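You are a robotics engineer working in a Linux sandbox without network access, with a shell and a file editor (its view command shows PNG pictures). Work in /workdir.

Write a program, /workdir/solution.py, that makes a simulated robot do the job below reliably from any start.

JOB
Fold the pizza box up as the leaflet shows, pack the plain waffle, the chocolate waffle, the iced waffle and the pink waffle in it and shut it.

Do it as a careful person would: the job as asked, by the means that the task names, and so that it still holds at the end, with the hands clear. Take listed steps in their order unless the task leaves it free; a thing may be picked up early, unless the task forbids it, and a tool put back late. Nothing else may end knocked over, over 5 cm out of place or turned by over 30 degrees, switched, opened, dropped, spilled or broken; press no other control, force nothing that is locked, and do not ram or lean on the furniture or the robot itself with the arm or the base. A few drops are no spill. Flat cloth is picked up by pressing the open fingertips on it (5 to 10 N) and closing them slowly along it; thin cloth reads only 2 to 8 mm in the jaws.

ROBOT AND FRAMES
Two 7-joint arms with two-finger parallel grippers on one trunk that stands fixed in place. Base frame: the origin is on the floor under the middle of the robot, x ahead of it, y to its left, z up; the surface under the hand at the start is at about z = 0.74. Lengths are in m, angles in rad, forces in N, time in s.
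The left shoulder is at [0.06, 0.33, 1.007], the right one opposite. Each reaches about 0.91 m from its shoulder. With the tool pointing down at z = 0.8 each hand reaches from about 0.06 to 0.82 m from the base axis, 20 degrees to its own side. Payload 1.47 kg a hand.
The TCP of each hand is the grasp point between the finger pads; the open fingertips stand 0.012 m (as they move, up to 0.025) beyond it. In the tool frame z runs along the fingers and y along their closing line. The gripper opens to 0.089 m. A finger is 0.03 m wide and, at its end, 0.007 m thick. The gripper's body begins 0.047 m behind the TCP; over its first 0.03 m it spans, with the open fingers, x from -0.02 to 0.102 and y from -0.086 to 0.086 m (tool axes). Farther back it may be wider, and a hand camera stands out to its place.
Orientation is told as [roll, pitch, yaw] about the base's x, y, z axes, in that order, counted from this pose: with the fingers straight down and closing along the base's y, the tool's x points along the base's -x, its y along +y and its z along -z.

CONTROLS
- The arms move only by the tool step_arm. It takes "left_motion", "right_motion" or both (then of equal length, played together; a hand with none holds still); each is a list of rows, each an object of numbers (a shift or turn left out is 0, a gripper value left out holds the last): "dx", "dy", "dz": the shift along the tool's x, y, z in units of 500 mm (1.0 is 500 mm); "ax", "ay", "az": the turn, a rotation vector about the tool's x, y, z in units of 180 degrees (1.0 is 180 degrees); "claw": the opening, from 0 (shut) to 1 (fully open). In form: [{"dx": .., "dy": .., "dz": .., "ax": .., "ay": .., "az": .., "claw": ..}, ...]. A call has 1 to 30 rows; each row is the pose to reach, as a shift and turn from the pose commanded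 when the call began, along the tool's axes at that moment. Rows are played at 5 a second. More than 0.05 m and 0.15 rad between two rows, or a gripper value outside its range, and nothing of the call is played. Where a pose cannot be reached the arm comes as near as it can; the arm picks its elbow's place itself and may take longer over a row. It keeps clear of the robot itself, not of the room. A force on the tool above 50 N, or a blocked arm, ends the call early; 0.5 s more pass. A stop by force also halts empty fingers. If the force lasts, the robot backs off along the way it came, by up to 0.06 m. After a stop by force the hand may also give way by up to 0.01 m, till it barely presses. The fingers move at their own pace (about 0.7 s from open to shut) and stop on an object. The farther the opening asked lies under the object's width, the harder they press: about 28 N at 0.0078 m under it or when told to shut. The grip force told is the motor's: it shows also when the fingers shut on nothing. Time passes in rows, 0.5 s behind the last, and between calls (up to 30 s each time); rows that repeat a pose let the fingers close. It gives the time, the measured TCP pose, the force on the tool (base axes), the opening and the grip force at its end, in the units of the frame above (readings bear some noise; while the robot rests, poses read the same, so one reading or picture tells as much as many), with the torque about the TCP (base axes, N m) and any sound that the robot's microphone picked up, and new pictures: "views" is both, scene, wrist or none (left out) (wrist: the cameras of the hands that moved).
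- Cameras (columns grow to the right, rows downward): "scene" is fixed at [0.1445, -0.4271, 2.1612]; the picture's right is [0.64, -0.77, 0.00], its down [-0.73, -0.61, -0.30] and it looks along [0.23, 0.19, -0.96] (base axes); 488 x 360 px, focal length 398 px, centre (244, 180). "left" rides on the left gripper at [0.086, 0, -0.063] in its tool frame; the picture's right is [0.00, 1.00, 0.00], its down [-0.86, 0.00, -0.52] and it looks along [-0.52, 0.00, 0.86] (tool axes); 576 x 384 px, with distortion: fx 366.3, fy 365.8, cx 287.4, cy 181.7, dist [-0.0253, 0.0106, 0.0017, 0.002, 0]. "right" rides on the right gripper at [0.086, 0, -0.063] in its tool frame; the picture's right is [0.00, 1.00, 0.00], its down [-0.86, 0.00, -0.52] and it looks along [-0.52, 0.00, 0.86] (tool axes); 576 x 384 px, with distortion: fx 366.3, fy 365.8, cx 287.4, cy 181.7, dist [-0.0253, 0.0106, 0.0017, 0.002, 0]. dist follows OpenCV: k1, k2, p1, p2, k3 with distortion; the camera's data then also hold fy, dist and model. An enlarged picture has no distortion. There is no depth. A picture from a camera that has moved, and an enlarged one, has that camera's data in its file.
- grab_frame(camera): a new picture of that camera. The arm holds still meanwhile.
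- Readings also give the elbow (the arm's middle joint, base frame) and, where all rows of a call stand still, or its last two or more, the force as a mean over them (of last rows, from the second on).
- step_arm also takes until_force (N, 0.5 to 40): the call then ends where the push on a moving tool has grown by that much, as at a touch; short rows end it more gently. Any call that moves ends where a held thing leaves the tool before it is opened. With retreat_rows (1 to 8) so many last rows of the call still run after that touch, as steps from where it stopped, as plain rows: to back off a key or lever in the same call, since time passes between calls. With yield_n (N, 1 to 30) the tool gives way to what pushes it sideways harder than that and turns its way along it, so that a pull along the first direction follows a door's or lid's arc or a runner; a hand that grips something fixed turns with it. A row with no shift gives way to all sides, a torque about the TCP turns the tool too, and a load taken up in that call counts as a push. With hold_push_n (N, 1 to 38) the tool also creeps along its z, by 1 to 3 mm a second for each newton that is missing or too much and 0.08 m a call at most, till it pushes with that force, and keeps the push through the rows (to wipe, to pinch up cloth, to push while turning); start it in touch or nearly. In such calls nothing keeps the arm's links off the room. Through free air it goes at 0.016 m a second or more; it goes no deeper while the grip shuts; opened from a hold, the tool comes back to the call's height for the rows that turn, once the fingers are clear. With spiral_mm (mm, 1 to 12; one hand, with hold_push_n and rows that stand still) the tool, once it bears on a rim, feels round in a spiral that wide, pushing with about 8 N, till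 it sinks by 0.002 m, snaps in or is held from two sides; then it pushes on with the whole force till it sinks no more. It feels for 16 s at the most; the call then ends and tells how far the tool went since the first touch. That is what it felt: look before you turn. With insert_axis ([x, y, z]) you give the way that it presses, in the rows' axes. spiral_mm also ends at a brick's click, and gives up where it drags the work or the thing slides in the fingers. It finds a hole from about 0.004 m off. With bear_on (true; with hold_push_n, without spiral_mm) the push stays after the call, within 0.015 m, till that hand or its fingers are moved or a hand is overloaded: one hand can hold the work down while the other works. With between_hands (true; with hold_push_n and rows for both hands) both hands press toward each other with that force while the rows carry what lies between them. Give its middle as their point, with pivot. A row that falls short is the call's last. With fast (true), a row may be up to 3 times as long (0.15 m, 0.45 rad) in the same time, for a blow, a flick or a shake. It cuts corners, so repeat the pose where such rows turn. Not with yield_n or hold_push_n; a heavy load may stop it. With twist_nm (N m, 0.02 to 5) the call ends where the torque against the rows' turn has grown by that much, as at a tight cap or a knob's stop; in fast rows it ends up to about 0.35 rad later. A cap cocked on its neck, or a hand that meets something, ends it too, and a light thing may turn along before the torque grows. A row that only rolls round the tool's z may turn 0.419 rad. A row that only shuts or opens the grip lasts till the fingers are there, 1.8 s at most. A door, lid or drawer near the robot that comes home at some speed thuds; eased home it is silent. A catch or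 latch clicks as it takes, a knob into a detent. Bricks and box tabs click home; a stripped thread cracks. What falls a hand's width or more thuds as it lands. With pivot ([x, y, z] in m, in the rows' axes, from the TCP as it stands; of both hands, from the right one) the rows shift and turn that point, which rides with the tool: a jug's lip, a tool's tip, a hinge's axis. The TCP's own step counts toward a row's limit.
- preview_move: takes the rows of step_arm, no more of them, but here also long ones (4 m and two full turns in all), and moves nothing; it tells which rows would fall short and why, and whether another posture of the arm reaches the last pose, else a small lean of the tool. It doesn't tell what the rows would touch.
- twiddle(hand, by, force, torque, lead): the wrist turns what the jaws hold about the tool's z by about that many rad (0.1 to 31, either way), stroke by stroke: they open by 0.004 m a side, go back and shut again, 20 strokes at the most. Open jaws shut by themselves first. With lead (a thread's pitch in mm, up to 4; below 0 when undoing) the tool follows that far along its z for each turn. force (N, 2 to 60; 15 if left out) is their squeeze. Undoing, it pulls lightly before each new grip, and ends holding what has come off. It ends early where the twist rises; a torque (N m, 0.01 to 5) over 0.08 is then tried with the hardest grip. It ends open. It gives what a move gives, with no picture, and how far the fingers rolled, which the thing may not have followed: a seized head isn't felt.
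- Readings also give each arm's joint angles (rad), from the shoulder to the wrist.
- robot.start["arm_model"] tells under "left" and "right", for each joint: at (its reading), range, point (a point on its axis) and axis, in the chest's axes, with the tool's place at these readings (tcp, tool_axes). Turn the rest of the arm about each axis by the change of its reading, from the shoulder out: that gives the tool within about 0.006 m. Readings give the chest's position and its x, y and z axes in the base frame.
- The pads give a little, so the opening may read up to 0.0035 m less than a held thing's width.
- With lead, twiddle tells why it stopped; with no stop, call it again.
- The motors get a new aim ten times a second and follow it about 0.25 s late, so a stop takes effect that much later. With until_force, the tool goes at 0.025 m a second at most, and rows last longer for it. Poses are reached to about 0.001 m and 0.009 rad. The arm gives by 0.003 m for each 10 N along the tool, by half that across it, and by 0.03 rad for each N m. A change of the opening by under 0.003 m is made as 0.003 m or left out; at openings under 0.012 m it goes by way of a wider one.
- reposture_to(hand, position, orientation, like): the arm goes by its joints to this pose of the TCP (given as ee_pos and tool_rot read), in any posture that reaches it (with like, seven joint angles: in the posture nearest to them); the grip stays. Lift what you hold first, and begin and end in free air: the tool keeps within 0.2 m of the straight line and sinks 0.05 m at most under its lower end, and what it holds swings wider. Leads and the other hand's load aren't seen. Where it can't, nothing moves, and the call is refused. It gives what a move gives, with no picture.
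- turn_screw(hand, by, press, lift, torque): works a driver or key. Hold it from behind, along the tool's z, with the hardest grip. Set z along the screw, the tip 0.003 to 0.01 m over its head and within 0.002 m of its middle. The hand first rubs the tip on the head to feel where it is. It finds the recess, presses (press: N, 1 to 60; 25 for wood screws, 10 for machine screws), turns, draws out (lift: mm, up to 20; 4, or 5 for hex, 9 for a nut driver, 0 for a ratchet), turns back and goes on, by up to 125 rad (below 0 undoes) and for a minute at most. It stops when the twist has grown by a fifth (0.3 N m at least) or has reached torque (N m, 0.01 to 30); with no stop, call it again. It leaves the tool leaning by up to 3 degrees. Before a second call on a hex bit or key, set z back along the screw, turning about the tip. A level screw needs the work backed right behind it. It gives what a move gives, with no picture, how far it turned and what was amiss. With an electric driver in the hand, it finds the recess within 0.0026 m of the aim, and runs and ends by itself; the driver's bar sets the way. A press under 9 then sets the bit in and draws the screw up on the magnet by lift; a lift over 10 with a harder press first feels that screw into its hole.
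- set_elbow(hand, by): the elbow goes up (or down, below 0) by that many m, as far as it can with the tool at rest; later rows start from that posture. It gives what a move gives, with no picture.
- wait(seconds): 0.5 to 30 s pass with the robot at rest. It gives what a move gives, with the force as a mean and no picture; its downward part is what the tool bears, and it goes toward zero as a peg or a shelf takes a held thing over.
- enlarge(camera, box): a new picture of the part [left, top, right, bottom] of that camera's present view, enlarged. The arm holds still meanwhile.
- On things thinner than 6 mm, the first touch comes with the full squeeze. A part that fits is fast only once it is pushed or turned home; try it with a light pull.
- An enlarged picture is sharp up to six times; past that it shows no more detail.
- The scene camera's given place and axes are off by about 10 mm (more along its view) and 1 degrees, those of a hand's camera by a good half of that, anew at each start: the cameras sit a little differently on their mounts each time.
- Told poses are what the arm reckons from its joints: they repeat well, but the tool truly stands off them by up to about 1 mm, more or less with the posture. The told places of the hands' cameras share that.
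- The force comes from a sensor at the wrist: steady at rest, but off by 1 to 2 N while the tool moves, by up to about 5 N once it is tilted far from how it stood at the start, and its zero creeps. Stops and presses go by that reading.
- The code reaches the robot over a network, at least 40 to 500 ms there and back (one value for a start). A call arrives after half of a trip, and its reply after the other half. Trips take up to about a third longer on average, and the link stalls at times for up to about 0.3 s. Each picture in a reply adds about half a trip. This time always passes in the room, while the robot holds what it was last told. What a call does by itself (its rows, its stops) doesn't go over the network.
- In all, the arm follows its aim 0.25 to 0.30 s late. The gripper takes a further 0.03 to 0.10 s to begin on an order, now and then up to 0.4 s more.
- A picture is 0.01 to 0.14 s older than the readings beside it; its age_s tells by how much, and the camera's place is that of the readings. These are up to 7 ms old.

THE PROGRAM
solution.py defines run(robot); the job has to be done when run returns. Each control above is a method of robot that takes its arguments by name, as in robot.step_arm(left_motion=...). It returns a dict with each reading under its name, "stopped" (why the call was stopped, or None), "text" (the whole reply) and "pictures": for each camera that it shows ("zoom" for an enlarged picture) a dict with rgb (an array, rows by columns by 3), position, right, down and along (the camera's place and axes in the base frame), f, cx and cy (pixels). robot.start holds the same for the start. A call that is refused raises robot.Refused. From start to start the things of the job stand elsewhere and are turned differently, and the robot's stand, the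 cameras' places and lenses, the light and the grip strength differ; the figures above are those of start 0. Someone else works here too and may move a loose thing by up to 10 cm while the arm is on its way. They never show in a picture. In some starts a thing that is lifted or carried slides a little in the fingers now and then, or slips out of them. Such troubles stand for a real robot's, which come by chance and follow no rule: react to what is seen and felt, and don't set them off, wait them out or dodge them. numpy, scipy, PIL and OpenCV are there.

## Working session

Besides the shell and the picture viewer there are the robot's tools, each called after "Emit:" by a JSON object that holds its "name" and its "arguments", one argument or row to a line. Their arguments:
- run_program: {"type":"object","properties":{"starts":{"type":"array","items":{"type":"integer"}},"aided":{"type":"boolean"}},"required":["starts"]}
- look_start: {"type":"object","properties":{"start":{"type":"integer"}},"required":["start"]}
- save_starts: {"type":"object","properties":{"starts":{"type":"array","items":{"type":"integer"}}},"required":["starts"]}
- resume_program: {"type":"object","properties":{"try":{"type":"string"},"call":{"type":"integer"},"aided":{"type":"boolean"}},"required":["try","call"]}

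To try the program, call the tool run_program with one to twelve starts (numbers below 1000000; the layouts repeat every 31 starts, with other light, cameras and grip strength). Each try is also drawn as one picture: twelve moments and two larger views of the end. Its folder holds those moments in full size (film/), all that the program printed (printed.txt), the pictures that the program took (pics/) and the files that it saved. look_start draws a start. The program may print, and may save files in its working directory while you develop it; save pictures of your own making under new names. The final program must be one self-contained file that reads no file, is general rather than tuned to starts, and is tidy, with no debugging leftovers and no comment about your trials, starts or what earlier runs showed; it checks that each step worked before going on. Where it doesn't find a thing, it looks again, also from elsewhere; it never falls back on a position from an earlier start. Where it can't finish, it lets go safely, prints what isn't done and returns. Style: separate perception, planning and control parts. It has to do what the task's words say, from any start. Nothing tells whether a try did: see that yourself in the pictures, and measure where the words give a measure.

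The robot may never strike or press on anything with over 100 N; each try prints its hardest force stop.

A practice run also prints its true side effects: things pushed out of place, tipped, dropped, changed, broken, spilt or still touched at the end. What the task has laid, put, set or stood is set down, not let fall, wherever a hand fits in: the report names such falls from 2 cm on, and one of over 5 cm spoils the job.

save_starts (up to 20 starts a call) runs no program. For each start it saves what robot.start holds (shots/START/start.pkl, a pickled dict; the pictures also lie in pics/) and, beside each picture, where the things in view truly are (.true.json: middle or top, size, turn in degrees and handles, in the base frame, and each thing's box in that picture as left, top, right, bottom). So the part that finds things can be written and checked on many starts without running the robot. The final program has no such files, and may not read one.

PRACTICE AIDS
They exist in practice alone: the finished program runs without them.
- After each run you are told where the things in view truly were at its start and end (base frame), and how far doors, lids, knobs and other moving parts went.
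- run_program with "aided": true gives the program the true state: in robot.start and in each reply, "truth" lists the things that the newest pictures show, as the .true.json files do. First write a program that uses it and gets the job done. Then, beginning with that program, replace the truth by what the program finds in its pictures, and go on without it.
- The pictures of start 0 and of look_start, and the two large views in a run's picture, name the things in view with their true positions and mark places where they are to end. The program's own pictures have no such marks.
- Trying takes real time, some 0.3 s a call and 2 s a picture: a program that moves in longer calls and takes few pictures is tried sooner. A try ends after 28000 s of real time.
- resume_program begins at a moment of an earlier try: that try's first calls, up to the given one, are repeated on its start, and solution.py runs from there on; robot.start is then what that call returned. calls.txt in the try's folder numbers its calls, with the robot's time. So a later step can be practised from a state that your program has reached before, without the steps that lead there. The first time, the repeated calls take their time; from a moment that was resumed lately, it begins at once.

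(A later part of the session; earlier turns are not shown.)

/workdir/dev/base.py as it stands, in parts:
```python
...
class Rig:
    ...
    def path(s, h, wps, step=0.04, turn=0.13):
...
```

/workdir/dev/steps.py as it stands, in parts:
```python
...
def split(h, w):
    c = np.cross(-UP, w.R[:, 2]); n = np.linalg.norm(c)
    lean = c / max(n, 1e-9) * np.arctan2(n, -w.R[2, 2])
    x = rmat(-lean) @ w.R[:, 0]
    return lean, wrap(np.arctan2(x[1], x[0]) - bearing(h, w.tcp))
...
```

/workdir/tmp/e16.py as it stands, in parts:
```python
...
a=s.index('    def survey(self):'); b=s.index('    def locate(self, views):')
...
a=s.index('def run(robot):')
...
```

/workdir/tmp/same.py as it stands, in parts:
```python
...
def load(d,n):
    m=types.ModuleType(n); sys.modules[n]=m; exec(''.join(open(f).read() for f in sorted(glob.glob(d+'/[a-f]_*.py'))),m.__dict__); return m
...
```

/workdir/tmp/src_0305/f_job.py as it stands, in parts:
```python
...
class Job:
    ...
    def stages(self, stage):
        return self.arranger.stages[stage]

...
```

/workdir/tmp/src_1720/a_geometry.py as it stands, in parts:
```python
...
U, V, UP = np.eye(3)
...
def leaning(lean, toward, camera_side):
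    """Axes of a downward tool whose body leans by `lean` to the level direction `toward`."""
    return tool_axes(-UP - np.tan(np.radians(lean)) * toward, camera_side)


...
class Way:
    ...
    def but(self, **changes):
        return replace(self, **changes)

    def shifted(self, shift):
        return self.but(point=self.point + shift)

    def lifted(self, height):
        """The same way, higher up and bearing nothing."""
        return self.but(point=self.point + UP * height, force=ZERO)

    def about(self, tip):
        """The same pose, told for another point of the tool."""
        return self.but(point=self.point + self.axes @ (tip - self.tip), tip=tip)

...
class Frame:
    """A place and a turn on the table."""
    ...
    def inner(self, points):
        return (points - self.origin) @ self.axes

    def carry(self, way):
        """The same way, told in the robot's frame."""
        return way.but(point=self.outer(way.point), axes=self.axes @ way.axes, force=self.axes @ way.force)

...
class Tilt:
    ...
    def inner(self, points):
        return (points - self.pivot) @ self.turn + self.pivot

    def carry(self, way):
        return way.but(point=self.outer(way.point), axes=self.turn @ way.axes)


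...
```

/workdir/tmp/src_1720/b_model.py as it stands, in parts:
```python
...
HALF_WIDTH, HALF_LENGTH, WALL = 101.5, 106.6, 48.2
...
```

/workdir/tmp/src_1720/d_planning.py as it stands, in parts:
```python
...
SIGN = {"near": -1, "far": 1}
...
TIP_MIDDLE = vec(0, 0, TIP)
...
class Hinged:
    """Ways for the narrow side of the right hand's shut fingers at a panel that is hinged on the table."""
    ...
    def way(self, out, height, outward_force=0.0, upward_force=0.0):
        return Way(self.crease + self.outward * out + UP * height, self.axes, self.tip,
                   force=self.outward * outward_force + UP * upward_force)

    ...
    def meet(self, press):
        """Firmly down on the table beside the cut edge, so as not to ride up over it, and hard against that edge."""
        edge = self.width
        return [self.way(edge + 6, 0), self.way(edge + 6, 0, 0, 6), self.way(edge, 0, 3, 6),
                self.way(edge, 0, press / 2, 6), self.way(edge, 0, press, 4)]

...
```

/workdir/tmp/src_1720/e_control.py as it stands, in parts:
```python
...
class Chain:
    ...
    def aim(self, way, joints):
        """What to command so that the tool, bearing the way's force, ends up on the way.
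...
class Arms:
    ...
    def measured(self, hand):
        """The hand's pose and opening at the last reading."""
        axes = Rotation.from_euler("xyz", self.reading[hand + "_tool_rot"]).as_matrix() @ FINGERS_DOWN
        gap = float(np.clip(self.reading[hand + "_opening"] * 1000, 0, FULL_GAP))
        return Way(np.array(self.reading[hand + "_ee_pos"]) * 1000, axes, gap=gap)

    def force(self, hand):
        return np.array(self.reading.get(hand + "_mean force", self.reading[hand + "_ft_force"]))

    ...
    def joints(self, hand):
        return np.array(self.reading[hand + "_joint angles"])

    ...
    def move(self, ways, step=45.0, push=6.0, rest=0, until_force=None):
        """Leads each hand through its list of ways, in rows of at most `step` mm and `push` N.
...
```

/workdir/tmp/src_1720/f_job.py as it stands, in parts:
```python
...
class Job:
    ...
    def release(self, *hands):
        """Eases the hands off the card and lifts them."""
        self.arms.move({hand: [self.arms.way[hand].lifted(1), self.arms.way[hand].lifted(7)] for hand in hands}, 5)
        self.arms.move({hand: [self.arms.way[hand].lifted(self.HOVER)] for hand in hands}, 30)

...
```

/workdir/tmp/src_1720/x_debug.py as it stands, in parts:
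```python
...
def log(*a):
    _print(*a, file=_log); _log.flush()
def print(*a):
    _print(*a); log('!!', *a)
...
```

```bash
cd /workdir && cat runs/114_start1268/pics/434_left.json; cat > tmp/overhang.py <<'EOF'
import sys,glob,os,json,cv2,numpy as np
def rect(p,z):
    c=json.load(open(p[:-4]+'.json')); im=cv2.imread(p)
    xs=np.arange(0.25,0.70,0.001); ys=np.arange(-0.40,0.35,0.001)
    P=np.stack([*np.meshgrid(xs,ys,indexing='ij')],-1); P=np.dstack([P,np.full(P.shape[:2],z)])-np.array(c['position'])
    R=np.array([c['right'],c['down'],c['along']]); q=P@R.T
    u=q[...,0]/q[...,2]; v=q[...,1]/q[...,2]; r2=u*u+v*v; d=c.get('dist',[0]*5); k=1+d[0]*r2+d[1]*r2*r2
    return cv2.remap(im,(c['cx']+c['f']*u*k).astype('f4'),(c['cy']+c.get('fy',c['f'])*v*k).astype('f4'),cv2.INTER_LINEAR),xs,ys
out=[]
for b in sys.argv[1:]:
  for r in sorted(glob.glob(f'/workdir/runs/{b}_*')):
    P=sorted(glob.glob(r+'/pics/*.png'),key=lambda p:int(os.path.basename(p).split('_')[0]))
    wood=None; card=None
    for p in P[-2:]:
        im,xs,ys=rect(p,0.74); h=cv2.cvtColor(cv2.GaussianBlur(im,(5,5),0),cv2.COLOR_BGR2HSV).astype(int)
        w=((h[...,0]<11)|(h[...,0]>170))&(h[...,1]>105)&(h[...,2]>40)
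        w=cv2.morphologyEx(w.astype('u1'),cv2.MORPH_OPEN,np.ones((7,7))); wood=w if wood is None else wood|w
    im,xs,ys=rect(P[-2],0.789); h=cv2.cvtColor(cv2.GaussianBlur(im,(5,5),0),cv2.COLOR_BGR2HSV).astype(int)
    c=((h[...,0]>=12)&(h[...,0]<26)&(h[...,1]>105)&(h[...,2]>90)).astype('u1')
    c=cv2.morphologyEx(cv2.morphologyEx(c,cv2.MORPH_OPEN,np.ones((5,5))),cv2.MORPH_CLOSE,np.ones((13,13)))
    n,l,s,_=cv2.connectedComponentsWithStats(c); c=l==1+np.argmax(s[1:,4])
    box=cv2.boxPoints(cv2.minAreaRect(np.argwhere(c)[:,::-1].astype('f4')))
    cols=[np.argmax(wood[:,j]) for j in range(wood.shape[1]) if wood[:,j].any()]
    edge=np.percentile(cols,15)
    print(r.split('start')[-1],'edge x',round(250+edge),'near corners over the edge (mm)',np.sort(edge-box[:,1])[::-1][:2].round(),'middle inside',round(box[:,1].mean()-edge))
EOF
python3 tmp/overhang.py 111 112 114
```

```text
{"position": [0.5467, -0.022, 1.1207], "right": [0.113, -0.9929, 0.0361], "down": [-0.982, -0.1061, 0.156], "along": [-0.1511, -0.0531, -0.9871], "f": 366.3, "cx": 287.4, "cy": 181.7, "fy": 365.8, "dist": [-0.0253, 0.0106, 0.0017, 0.002, 0], "model": "radial", "age_s": 0.03}1240 edge x 268 near corners over the edge (mm) [-18. -45.] middle inside 133
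1241 edge x 250 near corners over the edge (mm) [-24. -51.] middle inside 137
1242 edge x 366 near corners over the edge (mm) [3. 3.] middle inside 98
1244 edge x 316 near corners over the edge (mm) [ 17. -11.] middle inside 101
1245 edge x 466 near corners over the edge (mm) [5. 2.] middle inside 97
1247 edge x 365 near corners over the edge (mm) [7. 5.] middle inside 100
1249 edge x 413 near corners over the edge (mm) [ -8. -10.] middle inside 117
1250 edge x 422 near corners over the edge (mm) [29.  1.] middle inside 88
1251 edge x 364 near corners over the edge (mm) [-18. -48.] middle inside 137
1252 edge x 367 near corners over the edge (mm) [ 27. -26.] middle inside 102
1253 edge x 426 near corners over the edge (mm) [31.  5.] middle inside 82
1255 edge x 418 near corners over the edge (mm) [28.  3.] middle inside 84
1243 edge x 420 near corners over the edge (mm) [ 52. -29.] middle inside 87
1246 edge x 413 near corners over the edge (mm) [ 41. -65.] middle inside 102
1248 edge x 264 near corners over the edge (mm) [-29. -57.] middle inside 147
1254 edge x 367 near corners over the edge (mm) [ 17. -37.] middle inside 108
1257 edge x 250 near corners over the edge (mm) [-44. -70.] middle inside 160
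1258 edge x 416 near corners over the edge (mm) [ 41. -15.] middle inside 92
1259 edge x 421 near corners over the edge (mm) [33.  6.] middle inside 79
1261 edge x 362 near corners over the edge (mm) [-39. -67.] middle inside 156
1266 edge x 372 near corners over the edge (mm) [24. -2.] middle inside 87
1267 edge x 273 near corners over the edge (mm) [ -9. -62.] middle inside 135
1269 edge x 419 near corners over the edge (mm) [-14. -14.] middle inside 118
1270 edge x 315 near corners over the edge (mm) [ 13. -13.] middle inside 102
1256 edge x 370 near corners over the edge (mm) [ 23. -28.] middle inside 102
1260 edge x 262 near corners over the edge (mm) [-45. -68.] middle inside 153
1262 edge x 368 near corners over the edge (mm) [ 33. -21.] middle inside 96
1263 edge x 318 near corners over the edge (mm) [ 27. -27.] middle inside 101
1264 edge x 325 near corners over the edge (mm) [  2. -52.] middle inside 125
1265 edge x 409 near corners over the edge (mm) [ 16. -12.] middle inside 100
1268 edge x 412 near corners over the edge (mm) [31.  5.] middle inside 85
```

```bash
cd /workdir && cat b.sh; cat src/x_debug.py | sed -n 1,114p; grep -n -i "stop" runs/111_start1241/calls.txt runs/112_start1267/calls.txt | head; cat runs/113_*/printed.txt | head -40
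```

```text
#!/bin/bash
# usage: b.sh [python statements appended]
cd /workdir; cat src/[a-f]_*.py src/x_debug.py > solution.py; for a in "$@"; do echo "$a" >> solution.py; done; python3 -m py_compile solution.py


import pickle as _pickle, traceback as _tb, glob as _glob, os as _os, time as _time
_log = open('log.txt', 'w'); _print = print
def log(*a):
    _print(*a, file=_log); _log.flush()
def print(*a):
    _print(*a); log('!!', *a)
np.set_printoptions(precision=1, suppress=True, linewidth=200)
SHORT = {'left side': 'fS', 'right side': 'nS', 'left front ear': 'fF', 'right front ear': 'nF', 'left back ear': 'fB', 'right back ear': 'nB', 'front wall': 'FW', 'wall top': 'WT', 'inner wall': 'IW', 'back wall': 'BW', 'lid': 'LID', 'left lid wing': 'fW', 'right lid wing': 'nW', 'lid flap': 'FL'}
_jl = open('joints.txt', 'w')
def print_joints(n, name, r):
    if 'left_joint angles' in r and name != 'grab_frame':
        _print(n, name, round(r['time_s']), *[f"| {np.round(np.array(r[h + '_ee_pos']) * 1000).astype(int).tolist()} {np.round(r[h + '_joint angles'], 1).tolist()} gap {r[h + '_opening'] * 1000:.1f} sq {r[h + '_grasp_force']} F {np.round(r[h + '_ft_force']).astype(int).tolist()}" for h in HANDS], file=_jl); _jl.flush()
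    if name == 'reposture_to' and n > 2: log(f'   #{n} jump')
class Spy:
    def __init__(s, robot, n=0): s.robot, s.start, s.Refused, s.n, s.t, s.truth, s.last = robot, robot.start, robot.Refused, n, 0, {}, {}; s.fresh = set()
    def __getattr__(s, name):
        def call(**kw):
            s.n += 1
            r = getattr(s.robot, name)(**kw); s.t = r.get('time_s', s.t); s.last = r
            s.truth.update({t['name']: t for t in r.get('truth') or []}); s.fresh = {t['name'] for t in r.get('truth') or []}
            print_joints(s.n, name, r)
            for line in r['text'].splitlines():
                if re.search('reach|leant|heard|left the tool|stopp|blocked|slid|slip', line) and not ('until_force' in kw and 'reach' not in line and 'leant' not in line): log(f'   #{s.n} note:', line[:200])
            return r
        return call
    def angles(s):
        return ' '.join(f'{v}={s.truth["pizza box " + k]["now"]:.0f}' for k, v in SHORT.items() if 'pizza box ' + k in s.fresh and abs(s.truth['pizza box ' + k]['now']) > 1.5
                        and not (v in ('fS', 'nS', 'fF', 'nF', 'fB', 'nB', 'FW', 'WT', 'IW') and abs(s.truth['pizza box ' + k]['now'] - 89.5) < 4.6))
    def frame(s, name='pizza box'):
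        if name not in s.truth: return None
        b = s.truth[name]; return Frame(b['centre'][0] * 1000, b['centre'][1] * 1000, wrap(b['yaw'] - 180 * (name == 'pizza box')))
def _v(f): return vec(f.x, f.y, f.turn)
def _err(f, t, period=360): return '' if t is None else np.r_[t.inner(f.origin)[:2], wrap(f.turn - t.turn, period)]
_fit = fit_box
def fit_box(views, *a, **k):
    s = _fit(views, *a, **k)
    log(f'  #{SPY.n} fit', '+'.join(v.camera for v in views[:2]), _v(s.frame), f'agr {s.agreement:.2f} err', _err(s.frame, SPY.frame()), *([np.array([s.folds[k] for k in ('back wall', 'lid', 'flap')])] if 'lid' in s.folds else [])); return s
_fw = find_waffle
def find_waffle(view, name, near, reach, box, floor=None):
    w = _fw(view, name, near, reach, box, floor); t = SPY.truth.get(name + ' waffle', {})
    log(f'  #{SPY.n} spot', name, *([_v(w.frame), w.floor, 'in box', box.inner(w.frame.origin)[:2], 'err', _err(w.frame, SPY.frame(name + ' waffle'), 180)] if w else []), t.get('centre'), t.get('tilt')); return w
_fl = find_leaning
def find_leaning(views, name, near):
    t0 = _time.process_time(); w = _fl(views, name, near); t = SPY.truth.get(name + ' waffle', {})
    log(f'  #{SPY.n} study', name, near[:2], *([_v(w.frame), round(w.floor), turn_of(w.tilt.turn)[:2], 'centre', w.tilt.pivot - 9.5 * w.tilt.turn[:, 2]] if w else []), t.get('centre'), t.get('yaw'), t.get('tilt'), f'{_time.process_time() - t0:.0f}s'); return w
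_dr = drift
def drift(w, v):
    d = _dr(w, v); log('   drift', d); return d
_press = Arms.press
def _p(s, hand, grip):
    g = _press(s, hand, grip)
    if grip.force.any(): log(f'  #{SPY.n} press', hand, round(grip.force[2]), '->', round(g.force[2], 1), 'dz', round(g.point[2] - grip.point[2], 1), s.force(hand))
    return g
Arms.press = _p
_ov = Arms.overshoot
def _o(s, hand, way):
    c = _ov(s, hand, way); log('    edge', round(c @ unit(way.force * (1, 1, 0)), 1)); return c
Arms.overshoot = _o
_Job = Job
class Job(_Job):
    def save(s, tag):
        log(f'== {tag} call {SPY.n} t={SPY.t:.0f}', SPY.angles())
        if s.room: _pickle.dump(dict(tag=tag, n=SPY.n, mounts={k: c.mount for k, c in s.cameras.items()}, woods={k: c.wood_colour for k, c in s.cameras.items()}, order=int(s.arranger.stages[0] is not FOLDING[0]), folds=s.folds, box=_v(s.box), room={k: v for k, v in s.room.__dict__.items() if k != 'board'}, board=_v(s.room.board),
                          waffles={n: (_v(w.frame), w.floor) for n, w in s.waffles.items()}, way={h: w.__dict__ for h, w in s.arms.way.items()}, sent=s.arms.sent, pos=s.arms.reading['left_ee_pos'] + s.arms.reading['right_ee_pos']), open(f'state_{tag}.pkl', 'wb'))
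    def fold(s, stage): s.save(stage); _Job.fold(s, stage)
    def pack(s): s.save(12); _Job.pack(s)
    def shut(s): s.save(13); _Job.shut(s); s.save(14)
    def took(s, step):
        ok = _Job.took(s, step); log('  took', step.name, ok, '|', SPY.angles()); return ok
    def lid_opening(s):
        o = _Job.lid_opening(s); log('  opening', round(o, 1), round(s.folds['flap']), SPY.angles()); return o
    def slide(s, hold, frames):
        log('  slide', _v(frames[0]), _v(frames[-1]), 'two' if 'left' in hold else 'press' if hold['right'].force.any() else 'pinch ' + ('far' if hold['right'].point[0] > 0 else 'near')); _Job.slide(s, hold, frames)
    def play(s, step, grip=None):
        move = s.arms.move; stage = [f for f in s.arranger.stages if f[0].name == step.name][0]
        log('  play', step.name, 'form', [any(s[-2] is step.strokes[-2] for s in (x.strokes, x.mending or x.strokes)) for x in stage].index(True), 'margin', s.arranger.margins(step, s.folds, Stands([s.box])))
        def spy(ways, *a, **k):
            r = move(ways, *a, **k)
            if k.get('push'):
                if VERBOSE: SPY.grab_frame(camera='scene')
                h = step.worker if step.worker in ways else OTHER[step.worker]; B = s.box.axes.T
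                if VERBOSE or step.name == 'shut' or ways[h][-1].force.any(): log(f'    #{SPY.n}', np.round(B @ ways[h][-1].force), np.round(B @ s.arms.force(h)), np.round(B @ s.arms.force(OTHER[h])), _err(SPY.frame(), s.box) if SPY.frame() else '', SPY.angles())
            return r
        s.arms.move = spy
        try: _Job.play(s, step, grip)
        finally: s.arms.move = move
    def take(s, name, carry):
        log('  take', name, carry.lean, carry.flip, carry.endwise, s.box.inner(carry.goal.frame.origin))
        g = _Job.take(s, name, carry); log('   gap', g.gap, s.arms.reading['left_opening'], s.arms.squeeze('left')); return g
VERBOSE = False; RESUME = TEST = None; UNTIL = 99
_run = run
def run(robot):
    global SPY
    SPY = Spy(robot)
    try:
        if not RESUME: return _run(SPY)
        st = _pickle.load(open(RESUME, 'rb')); SPY.n = st['n']
        SPY.start = {**_pickle.load(open('/workdir/shots/0/start.pkl', 'rb')), 'pictures': {}}
        job = Job(SPY); job.arms.reading = robot.start
        job.cameras = {k: Calibration(m, *([st['woods'][k]] if 'woods' in st else [])) for k, m in st['mounts'].items()}; job.folds = st['folds']; job.box = Frame(*st['box'])
        job.room = Room.__new__(Room); job.room.__dict__.update(st['room']); job.room.board = Frame(*st['board'])
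        job.arms.way = {h: Way(**w) for h, w in st['way'].items()}; job.arms.sent = st['sent']
        job.waffles = {n: Waffle(Frame(*f), z) for n, (f, z) in st.get('waffles', {}).items()}
        job.arranger = Arranger(job.room, [*ORDERS[st.get('order', 0)], PACKING, SHUTTING])
        if TEST: return TEST(job)
        for stage in range(st['tag'], min(UNTIL + 1, 12)): job.fold(stage)
        if st['tag'] <= 12 <= UNTIL: job.pack()
        if UNTIL >= 13: job.shut()
    except Exception:
        log(_tb.format_exc()[-900:])
    finally:
        log('end', SPY.t, SPY.angles())
```

```bash
cd /workdir && grep -rn -i "stopp" runs/111_start1241/printed.txt runs/112_start1267/printed.txt; cat runs/113_*/log.txt | cut -c1-220 | head -30
cat > tmp/t_meet2.py <<'EOF'
RESUME='/workdir/runs/107_start1210/state_1.pkl'
def TEST(job):
    job.box=Frame(530.3,-259.7,7.1); a=job.arms
    step=job.arranger.stages[1][0]
    np.set_printoptions(precision=2)
    def show(t):
        m=a.measured('right'); log(t, 'tip', job.box.inner(m.about(TIP_MIDDLE).point), 'rot', np.degrees(a.reading['right_tool_rot'])[:2], 'F', a.force('right'))
    down=job.box.carry(step.strokes[0].ways['right'][-1])
    a.way['right']=down; a.sent['right']=(down.tcp,down.axes)
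    grip=job.box.carry(step.grip).shifted(UP*0.5).but(force=UP*28.7)
    a.way['left']=grip; a.sent['left']=a.chain['left'].aim(grip,a.joints('left'))
    log(step.name)
    s=SIGN[step.name.split()[0]]
    stops=Counter()
    for trial in range(8):
      for lean in LEANS:
        p=Hinged((s*HALF_WIDTH,24+trial*0.7),s*U,WALL,U); p.axes=leaning(lean,s*U,U)
        down=job.box.carry(p.way(p.width+6,5))
        a.move({'right':[down.lifted(20)],'left':[grip]},30); a.move({'right':[down]},30)
        ways=[job.box.carry(w) for w in p.meet(20)][:4]
        W={'right':ways,'left':[grip.but(force=grip.force-0.65*w.force*(1,1,0)) for w in ways]}
        try:
            a.move(W,4,push=3,rest=1); show(f'lean {lean} met')
        except Trouble as t:
            stops[lean]+=1; show(f'lean {lean} STOPPED'); log(str(t)[:90])
            a.move({'left':[grip]},4,push=3)
        a.move({'right':[ways[0].lifted(0), down.lifted(20)],'left':[grip]},10,push=4)
    log(stops)
    job.release('left','right')
LEANS=(1,2,3)
EOF
./b.sh "$(cat tmp/t_meet2.py)"
```

```text
runs/111_start1241/printed.txt:1:trying again: a move was stopped in row 7 (right hand): the force on the tool passed its limit at 50 N (the readings are from after the stop); the commanded pose is now the measured one
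runs/112_start1267/printed.txt:1:trying again: a move was stopped in row 7 (right hand): the force on the tool passed its limit at 50 N (the readings are from after the stop); the commanded pose is now the measured one
down tip [-171.43   24.68    4.3 ] rot [0.11 0.97] F [ 0.1 -0.2 -0.3] T [0.04, 0.01, 0.0] gap 0.0 [-0.73 -0.17  1.06  2.84  0.37  0.39 -0.14]
   #67 note: stopped in row 7 (right hand): the force on the tool passed its limit at 50 N (the readings are from after the stop); the commanded pose is now the measured one
stopped 5 tip [-168.97   24.03   -0.8 ] rot [0.11 0.11] F [-0.1 -0.2 -0.3] T [0.06, -0.01, 0.0] gap 0.0 [-0.8  -0.11  1.1   2.82  0.27  0.38 -0.07]
a move was stopped in row 7 (right hand): the force on the t
down tip [-171.08   24.04    4.5 ] rot [0.11 1.03] F [ 0.1 -0.2 -0.1] T [0.02, -0.01, 0.0] gap 0.0 [-0.73 -0.16  1.05  2.84  0.36  0.39 -0.13]
met 2 tip [-171.83   23.95   -0.5 ] rot [0.   0.52] F [-1.6 -1.7  9.6] T [0.01, 0.18, 0.07] gap 0.0 [-0.77 -0.12  1.08  2.84  0.3   0.37 -0.09]
down tip [-171.01   24.22    4.4 ] rot [0.11 0.92] F [ 0.  -0.2 -0.4] T [0.04, 0.0, 0.0] gap 0.0 [-0.76 -0.17  1.09  2.83  0.38  0.4  -0.15]
   #74 note: stopped in row 7 (right hand): the force on the tool passed its limit at 50 N (the readings are from after the stop); the commanded pose is now the measured one
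stopped 3 tip [-168.29   24.3    -1.1 ] rot [0.   0.23] F [-0.1 -0.4  2.2] T [0.07, 0.03, -0.02] gap 0.0 [-0.83 -0.11  1.13  2.82  0.28  0.38 -0.08]
a move was stopped in row 7 (right hand): the force on the t
down tip [-171.37   24.17    4.6 ] rot [0.11 1.03] F [ 0.  -0.4 -0.3] T [0.06, 0.0, 0.01] gap 0.0 [-0.74 -0.17  1.07  2.84  0.38  0.39 -0.15]
met 3 tip [-166.86   23.73   -0.9 ] rot [0.23 0.4 ] F [-7.1 -1.7 12. ] T [-0.02, 0.35, 0.0] gap 0.0 [-0.83 -0.1   1.13  2.82  0.25  0.37 -0.07]
down tip [-170.55   24.88    4.7 ] rot [0.11 1.09] F [ 0.1 -0.2  0. ] T [0.03, 0.01, 0.0] gap 0.0 [-0.77 -0.17  1.11  2.83  0.4   0.4  -0.16]
met 5 tip [-163.96   24.38   -0.9 ] rot [0.06 0.86] F [-20.6  -3.9   8.7] T [-0.03, 0.55, 0.01] gap 0.0 [-0.87 -0.1   1.17  2.81  0.26  0.36 -0.07]
down tip [-171.78   24.76    4.4 ] rot [0.06 1.09] F [-0.4 -0.4 -0.3] T [0.06, -0.05, -0.01] gap 0.0 [-0.75 -0.17  1.09  2.84  0.39  0.39 -0.15]
met 5 tip [-164.01   24.2    -0.8 ] rot [0.  0.8] F [-20.1  -4.3   8.8] T [-0.07, 0.56, -0.01] gap 0.0 [-0.85 -0.1   1.15  2.81  0.24  0.36 -0.06]
down tip [-171.44   24.65    4.91] rot [0.  1.2] F [-0.1 -0.5 -0.1] T [0.07, -0.03, -0.01] gap 0.0 [-0.77 -0.18  1.11  2.84  0.42  0.4  -0.18]
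end 332.7 fF=-39 fB=-39
```

Emit:
{"name": "resume_program", "arguments": {
  "try": "107_start1210",
  "call": 135
}}

```text
start 1210: the program ran to its end; ended at 478 s after 116 calls; force stops 18, the hardest at 50 N; side effects: none; picture: runs/115_start1210/film.png
truly, at the start (base frame, m): pizza box middle [0.472, -0.236, 0.741], turned -166.0 degrees; plain waffle middle [0.605, 0.126, 0.757], turned 36.0 degrees; pizza box inside top [0.472, -0.237, 0.743], turned -166.0 degrees; chocolate waffle middle [0.531, 0.078, 0.757], turned 31.0 degrees; iced waffle middle [0.537, 0.23, 0.757], turned 29.0 degrees; pink waffle middle [0.463, 0.182, 0.757], turned 35.0 degrees; pizza box leaflet middle [0.783, -0.3, 0.873], turned -79.0 degrees; waffle board middle [0.534, 0.154, 0.744], turned 33.0 degrees; pizza box left side middle [0.594, -0.206, 0.741], turned to 0.0 degrees (shut 90.0, open 0.0); pizza box left back ear middle [0.624, -0.332, 0.741], turned to 0.0 degrees (shut 90.0, open 0.0); pizza box left front ear middle [0.562, -0.077, 0.741], turned to -0.0 degrees (shut 90.0, open 0.0); pizza box back wall middle [0.503, -0.363, 0.741], turned to -0.0 degrees (shut 90.0, open 0.0); pizza box front wall middle [0.441, -0.108, 0.741], turned to -0.0 degrees (shut 90.0, open 0.0); pizza box left lid wing middle [0.646, -0.46, 0.741], turned to 0.0 degrees (shut 90.0, open 0.0); pizza box wall top middle [0.434, -0.082, 0.741], turned to 0.0 degrees (shut 90.0, open 0.0); pizza box inner wall middle [0.428, -0.056, 0.741], turned to 0.0 degrees (shut 90.0, open 0.0)
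truly, at the end (base frame, m): pizza box middle [0.531, -0.26, 0.742], turned -173.0 degrees; plain waffle middle [0.605, 0.126, 0.757], turned 36.0 degrees; pizza box inside top [0.531, -0.262, 0.743], turned -173.0 degrees; chocolate waffle middle [0.531, 0.078, 0.757], turned 31.0 degrees; pink waffle middle [0.463, 0.182, 0.757], turned 35.0 degrees; pizza box front wall middle [0.515, -0.131, 0.742], turned to 0.0 degrees (shut 90.0, open 0.0); pizza box right side middle [0.406, -0.275, 0.742], turned to 1.1 degrees (shut 90.0, open 0.0); pizza box wall top middle [0.512, -0.103, 0.742], turned to -0.0 degrees (shut 90.0, open 0.0); pizza box left side middle [0.633, -0.248, 0.766], turned to 87.3 degrees (shut 90.0, open 0.0); pizza box inner wall middle [0.509, -0.077, 0.742], turned to -0.0 degrees (shut 90.0, open 0.0); pizza box right front ear middle [0.39, -0.144, 0.742], turned to 0.0 degrees (shut 90.0, open 0.0); pizza box right back ear middle [0.422, -0.405, 0.742], turned to 0.2 degrees (shut 90.0, open 0.0); pizza box back wall middle [0.546, -0.39, 0.742], turned to -0.0 degrees (shut 90.0, open 0.0); pizza box left back ear middle [0.664, -0.369, 0.765], turned to -39.1 degrees (shut 90.0, open 0.0); pizza box leaflet middle [0.783, -0.3, 0.873], turned -79.0 degrees; pizza box right lid wing middle [0.446, -0.532, 0.742], turned to 0.0 degrees (shut 90.0, open 0.0)
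truly, parts that move: pizza box left side turns from 90 (shut) to 0 (open) degrees: 0 at the start, 0 to 87.4 on the way, 87.3 at the end; pizza box left back ear turns from 90 (shut) to 0 (open) degrees: 0 at the start, -39.2 to 0 on the way, -39.1 at the end; pizza box left front ear turns from 90 (shut) to 0 (open) degrees: -0 at the start, -39.1 to -0 on the way, -39.1 at the end; pizza box back wall turns from 90 (shut) to 0 (open) degrees: -0 at the start, -0 to -0 on the way, -0 at the end; pizza box front wall turns from 90 (shut) to 0 (open) degrees: -0 at the start, -0 to -0 on the way, 0 at the end; pizza box left lid wing turns from 90 (shut) to 0 (open) degrees: 0 at the start, 0 to 0 on the way, 0 at the end; pizza box wall top turns from 90 (shut) to 0 (open) degrees: 0 at the start, 0 to 0 on the way, -0 at the end; pizza box inner wall turns from 90 (shut) to 0 (open) degrees: 0 at the start, 0 to 0 on the way, -0 at the end
```

```bash
cd /workdir && cp tmp/final_112.py solution.py; cat runs/115_*/log.txt | grep -v note | cut -c1-160
```

```text
near side
lean 1 met tip [-164.7    24.45   -0.7 ] rot [-0.17  0.57] F [-10.5  -2.2   9. ]
lean 2 STOPPED tip [-168.59   23.74   -0.49] rot [-0.11  1.32] F [ 0.  -0.5  0. ]
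a move was stopped in row 7 (right hand): the force on the tool passed its limit at 50 N (
lean 3 STOPPED tip [-166.53   24.16   -0.28] rot [0.11 2.41] F [ 0.7 -0.7  0.1]
a move was stopped in row 7 (right hand): the force on the tool passed its limit at 50 N (
lean 1 STOPPED tip [-167.19   25.01   -1.1 ] rot [0.11 0.  ] F [ 0.1 -0.4 -0.1]
a move was stopped in row 8 (right hand): the force on the tool passed its limit at 50 N (
lean 2 STOPPED tip [-166.92   24.19   -0.59] rot [-0.23  1.32] F [-0.4 -0.3  1.6]
a move was stopped in row 8 (right hand): the force on the tool passed its limit at 50 N (
lean 3 STOPPED tip [-167.96   25.58   -0.18] rot [0.23 2.18] F [ 0.3 -0.1 -0.2]
a move was stopped in row 7 (right hand): the force on the tool passed its limit at 50 N (
lean 1 met tip [-163.34   25.75   -0.59] rot [0.  1.2] F [-6.6 -0.9  6.1]
lean 2 STOPPED tip [-167.24   25.22   -0.6 ] rot [0.   0.97] F [-0.4 -0.7  3.4]
a move was stopped in row 7 (right hand): the force on the tool passed its limit at 50 N (
lean 3 STOPPED tip [-165.95   25.34    0.02] rot [0.23 2.46] F [ 0.9 -0.7  1.1]
a move was stopped in row 8 (right hand): the force on the tool passed its limit at 50 N (
lean 1 STOPPED tip [-167.84   26.04   -0.9 ] rot [0.06 0.29] F [ 0.2 -0.1  2.9]
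a move was stopped in row 7 (right hand): the force on the tool passed its limit at 50 N (
lean 2 met tip [-163.5    26.03   -0.59] rot [0.17 1.89] F [-8.7 -1.7 10.7]
lean 3 STOPPED tip [-169.02   26.46   -0.28] rot [0.11 2.06] F [ 0.  -0.3  0.5]
a move was stopped in row 7 (right hand): the force on the tool passed its limit at 50 N (
lean 1 met tip [-163.02   25.92   -0.7 ] rot [0.4  0.92] F [-8.1 -3.4  7.7]
lean 2 STOPPED tip [-168.14   26.57   -0.5 ] rot [0.17 1.03] F [-0.2 -0.3 -0.1]
a move was stopped in row 7 (right hand): the force on the tool passed its limit at 50 N (
lean 3 STOPPED tip [-166.33   27.01   -0.08] rot [0.   2.52] F [ 0.7 -0.3 -0.2]
a move was stopped in row 8 (right hand): the force on the tool passed its limit at 50 N (
lean 1 STOPPED tip [-163.13   27.33   -0.6 ] rot [0.23 0.97] F [-0.8 -1.1  1.7]
a move was stopped in row 10 (right hand): the force on the tool passed its limit at 50 N 
lean 2 STOPPED tip [-167.66   27.93   -0.59] rot [-0.06  1.32] F [1.1 0.  1.5]
a move was stopped in row 7 (right hand): the force on the tool passed its limit at 50 N (
lean 3 STOPPED tip [-163.88   27.64   -0.28] rot [0.11 2.18] F [ 0.2 -0.2 -0.5]
a move was stopped in row 9 (right hand): the force on the tool passed its limit at 50 N (
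lean 1 STOPPED tip [-166.83   28.47   -0.8 ] rot [0.   0.52] F [-0.1  0.   2.1]
a move was stopped in row 7 (right hand): the force on the tool passed its limit at 50 N (
lean 2 STOPPED tip [-167.49   28.63   -0.7 ] rot [0.11 1.03] F [ 0.2 -0.3  1.4]
a move was stopped in row 7 (right hand): the force on the tool passed its limit at 50 N (
lean 3 met tip [-162.73   28.31   -0.16] rot [0.23 3.21] F [-8.3 -1.7 10.6]
lean 1 met tip [-162.87   29.     -0.59] rot [0.29 1.32] F [-6.7 -0.8  5.5]
lean 2 STOPPED tip [-167.73   28.67   -0.39] rot [0.17 1.6 ] F [ 0.2 -0.6 -0.3]
a move was stopped in row 7 (right hand): the force on the tool passed its limit at 50 N (
lean 3 STOPPED tip [-163.86   29.18   -0.48] rot [0.29 2.23] F [-0.2 -0.9  0. ]
a move was stopped in row 9 (right hand): the force on the tool passed its limit at 50 N (
Counter({2: 7, 3: 7, 1: 4})
end 478.1 
```

```bash
cd /workdir && cat > tmp/t_meet3.py <<'EOF'
RESUME='/workdir/runs/107_start1210/state_1.pkl'
def TEST(job):
    job.box=Frame(530.3,-259.7,7.1); a=job.arms
    step=job.arranger.stages[1][0]
    np.set_printoptions(precision=2)
    def show(t):
        m=a.measured('right'); log(t, 'tip', job.box.inner(m.about(TIP_MIDDLE).point), 'rot', np.degrees(a.reading['right_tool_rot'])[:2], 'F', a.force('right'))
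    down=job.box.carry(step.strokes[0].ways['right'][-1])
    a.way['right']=down; a.sent['right']=(down.tcp,down.axes)
    grip=job.box.carry(step.grip).shifted(UP*0.5).but(force=UP*28.7)
    a.way['left']=grip; a.sent['left']=a.chain['left'].aim(grip,a.joints('left'))
    s=SIGN[step.name.split()[0]]
    stops=Counter()
    for trial in range(7):
      for name,(size,press) in VARIANTS.items():
        p=Hinged((s*HALF_WIDTH,24+trial*0.7),s*U,WALL,U); e=p.width
        down=job.box.carry(p.way(e+6,5))
        a.move({'right':[down.lifted(20),down],'left':[grip]},30)
        n=int(np.ceil(6/size))
        ways=[p.way(e+6,0),p.way(e+6,0,0,press)]+[p.way(e+6-6*k/n,0,press/2*k/n,press) for k in range(1,n+1)]+[p.way(e,0,10,6)]
        ways=[job.box.carry(w) for w in ways]
        W={'right':ways,'left':[grip.but(force=grip.force-0.65*w.force*(1,1,0)) for w in ways]}
        try:
            a.move(W,4,push=3,rest=1); show(f'{name} met')
        except Trouble as t:
            stops[name]+=1; show(f'{name} STOPPED '+str(t)[19:28])
            a.move({'left':[grip]},4,push=3)
        a.move({'right':[ways[0].lifted(0), down.lifted(20)],'left':[grip]},10,push=4)
    log(stops)
    job.release('left','right')
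VARIANTS={'3mm6N':(3,6),'1.5mm6N':(1.5,6),'0.75mm6N':(0.75,6),'3mm3N':(3,3),'3mm1N':(3,1)}
EOF
./b.sh "$(cat tmp/t_meet3.py)"
```

```text
(no output)
```

Emit:
{"name": "resume_program", "arguments": {
  "try": "107_start1210",
  "call": 135
}}

```text
start 1210: the program ran to its end; ended at 518 s after 115 calls; force stops 8, the hardest at 50 N; side effects: none; picture: runs/116_start1210/film.png
truly, at the start (base frame, m): pizza box middle [0.472, -0.236, 0.741], turned -166.0 degrees; plain waffle middle [0.605, 0.126, 0.757], turned 36.0 degrees; pizza box inside top [0.472, -0.237, 0.743], turned -166.0 degrees; chocolate waffle middle [0.531, 0.078, 0.757], turned 31.0 degrees; iced waffle middle [0.537, 0.23, 0.757], turned 29.0 degrees; pink waffle middle [0.463, 0.182, 0.757], turned 35.0 degrees; pizza box leaflet middle [0.783, -0.3, 0.873], turned -79.0 degrees; waffle board middle [0.534, 0.154, 0.744], turned 33.0 degrees; pizza box left side middle [0.594, -0.206, 0.741], turned to 0.0 degrees (shut 90.0, open 0.0); pizza box left back ear middle [0.624, -0.332, 0.741], turned to 0.0 degrees (shut 90.0, open 0.0); pizza box left front ear middle [0.562, -0.077, 0.741], turned to -0.0 degrees (shut 90.0, open 0.0); pizza box back wall middle [0.503, -0.363, 0.741], turned to -0.0 degrees (shut 90.0, open 0.0); pizza box front wall middle [0.441, -0.108, 0.741], turned to -0.0 degrees (shut 90.0, open 0.0); pizza box left lid wing middle [0.646, -0.46, 0.741], turned to 0.0 degrees (shut 90.0, open 0.0); pizza box wall top middle [0.434, -0.082, 0.741], turned to 0.0 degrees (shut 90.0, open 0.0); pizza box inner wall middle [0.428, -0.056, 0.741], turned to 0.0 degrees (shut 90.0, open 0.0)
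truly, at the end (base frame, m): pizza box middle [0.531, -0.26, 0.742], turned -173.0 degrees; plain waffle middle [0.605, 0.126, 0.757], turned 36.0 degrees; pizza box inside top [0.531, -0.262, 0.743], turned -173.0 degrees; chocolate waffle middle [0.531, 0.078, 0.757], turned 31.0 degrees; pink waffle middle [0.463, 0.182, 0.757], turned 35.0 degrees; pizza box front wall middle [0.515, -0.13, 0.742], turned to 0.0 degrees (shut 90.0, open 0.0); pizza box right side middle [0.406, -0.275, 0.742], turned to 1.2 degrees (shut 90.0, open 0.0); pizza box left side middle [0.633, -0.247, 0.766], turned to 87.4 degrees (shut 90.0, open 0.0); pizza box wall top middle [0.511, -0.103, 0.742], turned to -0.0 degrees (shut 90.0, open 0.0); pizza box inner wall middle [0.508, -0.076, 0.742], turned to -0.0 degrees (shut 90.0, open 0.0); pizza box right front ear middle [0.39, -0.144, 0.742], turned to 0.0 degrees (shut 90.0, open 0.0); pizza box right back ear middle [0.422, -0.404, 0.742], turned to 0.2 degrees (shut 90.0, open 0.0); pizza box back wall middle [0.547, -0.39, 0.741], turned to -0.0 degrees (shut 90.0, open 0.0); pizza box left back ear middle [0.665, -0.368, 0.765], turned to -39.1 degrees (shut 90.0, open 0.0); pizza box leaflet middle [0.783, -0.3, 0.873], turned -79.0 degrees; pizza box right lid wing middle [0.447, -0.532, 0.742], turned to 0.0 degrees (shut 90.0, open 0.0)
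truly, parts that move: pizza box left side turns from 90 (shut) to 0 (open) degrees: 0 at the start, 0 to 87.4 on the way, 87.4 at the end; pizza box left back ear turns from 90 (shut) to 0 (open) degrees: 0 at the start, -39.2 to 0 on the way, -39.1 at the end; pizza box left front ear turns from 90 (shut) to 0 (open) degrees: -0 at the start, -39.1 to -0 on the way, -39.1 at the end; pizza box back wall turns from 90 (shut) to 0 (open) degrees: -0 at the start, -0 to -0 on the way, -0 at the end; pizza box front wall turns from 90 (shut) to 0 (open) degrees: -0 at the start, -0 to -0 on the way, 0 at the end; pizza box left lid wing turns from 90 (shut) to 0 (open) degrees: 0 at the start, 0 to 0 on the way, 0 at the end; pizza box wall top turns from 90 (shut) to 0 (open) degrees: 0 at the start, 0 to 0 on the way, -0 at the end; pizza box inner wall turns from 90 (shut) to 0 (open) degrees: 0 at the start, 0 to 0 on the way, -0 at the end
```

```bash
cd /workdir && cp tmp/final_112.py solution.py; cat runs/116_*/log.txt | grep -v note | sort -s -k1,1 | cut -c1-130
```

```text
0.75mm6N met tip [-164.53   24.7    -1.  ] rot [0.11 0.4 ] F [-11.3  -2.   10.1]
0.75mm6N met tip [-164.45   24.81   -0.9 ] rot [-0.11  0.8 ] F [-10.3  -1.7   8.7]
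0.75mm6N STOPPED in row 12 tip [-165.72   25.91   -1.  ] rot [-0.06  0.11] F [ 0.2 -0.5  2.6]
0.75mm6N STOPPED in row 14 tip [-164.07   26.57   -0.7 ] rot [0.11 0.69] F [ 0.  -0.2 -0.3]
0.75mm6N met tip [-163.53   26.6    -0.8 ] rot [0.11 0.52] F [-8.9 -1.5  7.8]
0.75mm6N STOPPED in row 12 tip [-167.56   27.59   -0.7 ] rot [-0.11  0.29] F [ 0.2 -0.4 -0.4]
0.75mm6N met tip [-163.83   28.43   -0.8 ] rot [-0.29  0.74] F [-8.9 -1.6  7.9]
1.5mm6N met tip [-164.62   24.27   -0.7 ] rot [-0.23  0.57] F [-10.9  -1.8   9.3]
1.5mm6N met tip [-164.49   24.83   -1.  ] rot [0.06 0.69] F [-10.9  -2.    9.7]
1.5mm6N met tip [-164.46   25.01   -0.8 ] rot [0.11 0.69] F [-10.5  -2.6   9.1]
1.5mm6N met tip [-164.23   26.1    -0.7 ] rot [0.11 0.92] F [-9.  -1.4  7.6]
1.5mm6N STOPPED in row 8  tip [-169.49   26.97   -0.7 ] rot [0.   0.17] F [ 0.5 -0.2 -0.3]
1.5mm6N met tip [-163.53   28.36   -0.49] rot [-0.11  1.43] F [-6.7 -1.2  6.2]
1.5mm6N met tip [-163.53   28.12   -0.9 ] rot [-0.11  0.8 ] F [-8.6 -1.5  7.5]
3mm1N met tip [-164.8    24.32   -0.7 ] rot [-0.29  0.63] F [-11.   -1.8   8.9]
3mm1N met tip [-164.45   25.08   -0.8 ] rot [0.17 0.69] F [-10.7  -1.1   8.2]
3mm1N met tip [-164.08   25.65   -0.7 ] rot [0.17 0.92] F [-8.4 -1.6  5.8]
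3mm1N met tip [-164.07   25.69   -0.8 ] rot [0.29 0.69] F [-7.8 -3.5  5.5]
3mm1N met tip [-163.61   26.67   -0.9 ] rot [0.  0.8] F [-8.7 -1.6  7.2]
3mm1N met tip [-163.57   27.72   -1.  ] rot [0.11 0.8 ] F [-8.6 -1.   5.7]
3mm1N met tip [-163.67   28.08   -0.7 ] rot [0.23 0.69] F [-8.2 -1.7  6. ]
3mm3N met tip [-164.75   24.32   -0.9 ] rot [0.11 0.46] F [-11.   -2.2   9.5]
3mm3N met tip [-164.35   24.44   -0.8 ] rot [0.23 0.63] F [-10.1  -3.6   8.5]
3mm3N met tip [-164.25   25.87   -0.69] rot [0.23 1.15] F [-8.4 -1.2  6.4]
3mm3N met tip [-163.95   26.62   -0.8 ] rot [0.23 0.92] F [-8.5 -1.5  6.9]
3mm3N met tip [-163.74   26.68   -0.7 ] rot [0.23 0.69] F [-9.2 -1.5  7.4]
3mm3N met tip [-163.74   27.9    -0.8 ] rot [0.23 0.8 ] F [-9.3 -1.8  7.4]
3mm3N STOPPED in row 6  tip [-169.81   28.81   -0.9 ] rot [0.06 0.52] F [ 0.2 -0.2 -0.2]
3mm6N met tip [-164.53   24.25   -0.9 ] rot [0.23 0.52] F [-11.1  -1.6   9.7]
3mm6N STOPPED in row 8  tip [-165.6    24.97   -0.8 ] rot [-0.23  0.23] F [-0.1 -0.1 -0.3]
3mm6N met tip [-164.5    25.33   -0.9 ] rot [0.06 0.52] F [-10.6  -1.6   9.1]
3mm6N met tip [-164.14   26.6    -0.9 ] rot [0.11 0.97] F [-8.7 -1.4  7.8]
3mm6N met tip [-164.    27.2   -0.7] rot [-0.17  0.92] F [-8.2 -1.4  7.5]
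3mm6N STOPPED in row 8  tip [-165.55   27.08   -0.8 ] rot [0.   0.17] F [-0.2 -1.   1.8]
3mm6N STOPPED in row 8  tip [-165.52   28.46   -0.8 ] rot [0.11 0.52] F [-0.5 -0.2  2.8]
Counter({'3mm6N': 3, '0.75mm6N': 3, '1.5mm6N': 1, '3mm3N': 1})
end 517.5 
```

```bash
cd /workdir && cat > tmp/t_meet4.py <<'EOF'
RESUME='/workdir/runs/107_start1210/state_1.pkl'
def TEST(job):
    job.box=Frame(530.3,-259.7,7.1); a=job.arms
    step=job.arranger.stages[1][0]
    np.set_printoptions(precision=2)
    def show(t):
        m=a.measured('right'); log(t, 'tip', job.box.inner(m.about(TIP_MIDDLE).point), 'F', a.force('right'))
    down=job.box.carry(step.strokes[0].ways['right'][-1])
    a.way['right']=down; a.sent['right']=(down.tcp,down.axes)
    grip=job.box.carry(step.grip).shifted(UP*0.5).but(force=UP*28.7)
    a.way['left']=grip; a.sent['left']=a.chain['left'].aim(grip,a.joints('left'))
    s=SIGN[step.name.split()[0]]
    stops=Counter()
    for trial in range(14):
      for name,make in VARIANTS.items():
        p=Hinged((s*(HALF_WIDTH+(trial%3)*0.8),24+trial*0.3),s*U,WALL,U); e=p.width
        down=job.box.carry(p.way(e+6,5))
        a.move({'right':[down.lifted(20),down],'left':[grip]},30)
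        ways=[job.box.carry(w) for w in make(p,e)]
        W={'right':ways,'left':[grip.but(force=grip.force-0.65*w.force*(1,1,0)) for w in ways]}
        try:
            a.move(W,4,push=3,rest=1); show(f'{name} met')
        except Trouble as t:
            stops[name]+=1; show(f'{name} STOPPED '+str(t)[19:28])
            a.move({'left':[grip]},4,push=3)
        a.move({'right':[ways[0].lifted(1), down.lifted(20)],'left':[grip]},10,push=4)
    log(stops)
    job.release('left','right')
VARIANTS={
 'A':lambda p,e:[p.way(e+6,0),p.way(e,0,0,1),p.way(e,0,0,6),p.way(e,0,10,6),p.way(e,0,14,5)],
 'B':lambda p,e:[p.way(e+6,0),p.way(e,0,3,1),p.way(e,0,10,6),p.way(e,0,14,5)],
 'C':lambda p,e:[p.way(e+6,0),p.way(e,0,3,1),p.way(e,0,3,4),p.way(e,0,10,4),p.way(e,0,14,4)]}
EOF
./b.sh "$(cat tmp/t_meet4.py)"
```

```text
(no output)
```

Emit:
{"name": "resume_program", "arguments": {
  "try": "107_start1210",
  "call": 135
}}

```text
start 1210: the program ran to its end; ended at 553 s after 129 calls; force stops 1, the hardest at 50 N; side effects: none; picture: runs/117_start1210/film.png
truly, at the start (base frame, m): pizza box middle [0.472, -0.236, 0.741], turned -166.0 degrees; plain waffle middle [0.605, 0.126, 0.757], turned 36.0 degrees; pizza box inside top [0.472, -0.237, 0.743], turned -166.0 degrees; chocolate waffle middle [0.531, 0.078, 0.757], turned 31.0 degrees; iced waffle middle [0.537, 0.23, 0.757], turned 29.0 degrees; pink waffle middle [0.463, 0.182, 0.757], turned 35.0 degrees; pizza box leaflet middle [0.783, -0.3, 0.873], turned -79.0 degrees; waffle board middle [0.534, 0.154, 0.744], turned 33.0 degrees; pizza box left side middle [0.594, -0.206, 0.741], turned to 0.0 degrees (shut 90.0, open 0.0); pizza box left back ear middle [0.624, -0.332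, 0.741], turned to 0.0 degrees (shut 90.0, open 0.0); pizza box left front ear middle [0.562, -0.077, 0.741], turned to -0.0 degrees (shut 90.0, open 0.0); pizza box back wall middle [0.503, -0.363, 0.741], turned to -0.0 degrees (shut 90.0, open 0.0); pizza box front wall middle [0.441, -0.108, 0.741], turned to -0.0 degrees (shut 90.0, open 0.0); pizza box left lid wing middle [0.646, -0.46, 0.741], turned to 0.0 degrees (shut 90.0, open 0.0); pizza box wall top middle [0.434, -0.082, 0.741], turned to 0.0 degrees (shut 90.0, open 0.0); pizza box inner wall middle [0.428, -0.056, 0.741], turned to 0.0 degrees (shut 90.0, open 0.0)
truly, at the end (base frame, m): pizza box middle [0.532, -0.26, 0.742], turned -173.0 degrees; plain waffle middle [0.605, 0.126, 0.757], turned 36.0 degrees; pizza box inside top [0.532, -0.261, 0.743], turned -173.0 degrees; chocolate waffle middle [0.531, 0.078, 0.757], turned 31.0 degrees; pink waffle middle [0.463, 0.182, 0.757], turned 35.0 degrees; pizza box front wall middle [0.515, -0.13, 0.742], turned to 0.0 degrees (shut 90.0, open 0.0); pizza box right side middle [0.407, -0.276, 0.742], turned to 1.4 degrees (shut 90.0, open 0.0); pizza box wall top middle [0.512, -0.103, 0.742], turned to -0.0 degrees (shut 90.0, open 0.0); pizza box left side middle [0.634, -0.247, 0.766], turned to 87.4 degrees (shut 90.0, open 0.0); pizza box inner wall middle [0.508, -0.076, 0.742], turned to -0.0 degrees (shut 90.0, open 0.0); pizza box right front ear middle [0.39, -0.144, 0.742], turned to 0.0 degrees (shut 90.0, open 0.0); pizza box right back ear middle [0.424, -0.405, 0.742], turned to 0.2 degrees (shut 90.0, open 0.0); pizza box back wall middle [0.548, -0.389, 0.741], turned to -0.0 degrees (shut 90.0, open 0.0); pizza box left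 back ear middle [0.666, -0.368, 0.765], turned to -39.1 degrees (shut 90.0, open 0.0); pizza box leaflet middle [0.783, -0.3, 0.873], turned -79.0 degrees; pizza box right lid wing middle [0.45, -0.532, 0.742], turned to 0.0 degrees (shut 90.0, open 0.0)
truly, parts that move: pizza box left side turns from 90 (shut) to 0 (open) degrees: 0 at the start, 0 to 87.4 on the way, 87.4 at the end; pizza box left back ear turns from 90 (shut) to 0 (open) degrees: 0 at the start, -39.2 to 0 on the way, -39.1 at the end; pizza box left front ear turns from 90 (shut) to 0 (open) degrees: -0 at the start, -39.1 to -0 on the way, -39 at the end; pizza box back wall turns from 90 (shut) to 0 (open) degrees: -0 at the start, -0 to -0 on the way, -0 at the end; pizza box front wall turns from 90 (shut) to 0 (open) degrees: -0 at the start, -0 to -0 on the way, 0 at the end; pizza box left lid wing turns from 90 (shut) to 0 (open) degrees: 0 at the start, 0 to 0 on the way, 0 at the end; pizza box wall top turns from 90 (shut) to 0 (open) degrees: 0 at the start, 0 to 0 on the way, -0 at the end; pizza box inner wall turns from 90 (shut) to 0 (open) degrees: 0 at the start, 0 to 0 on the way, -0 at the end
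```

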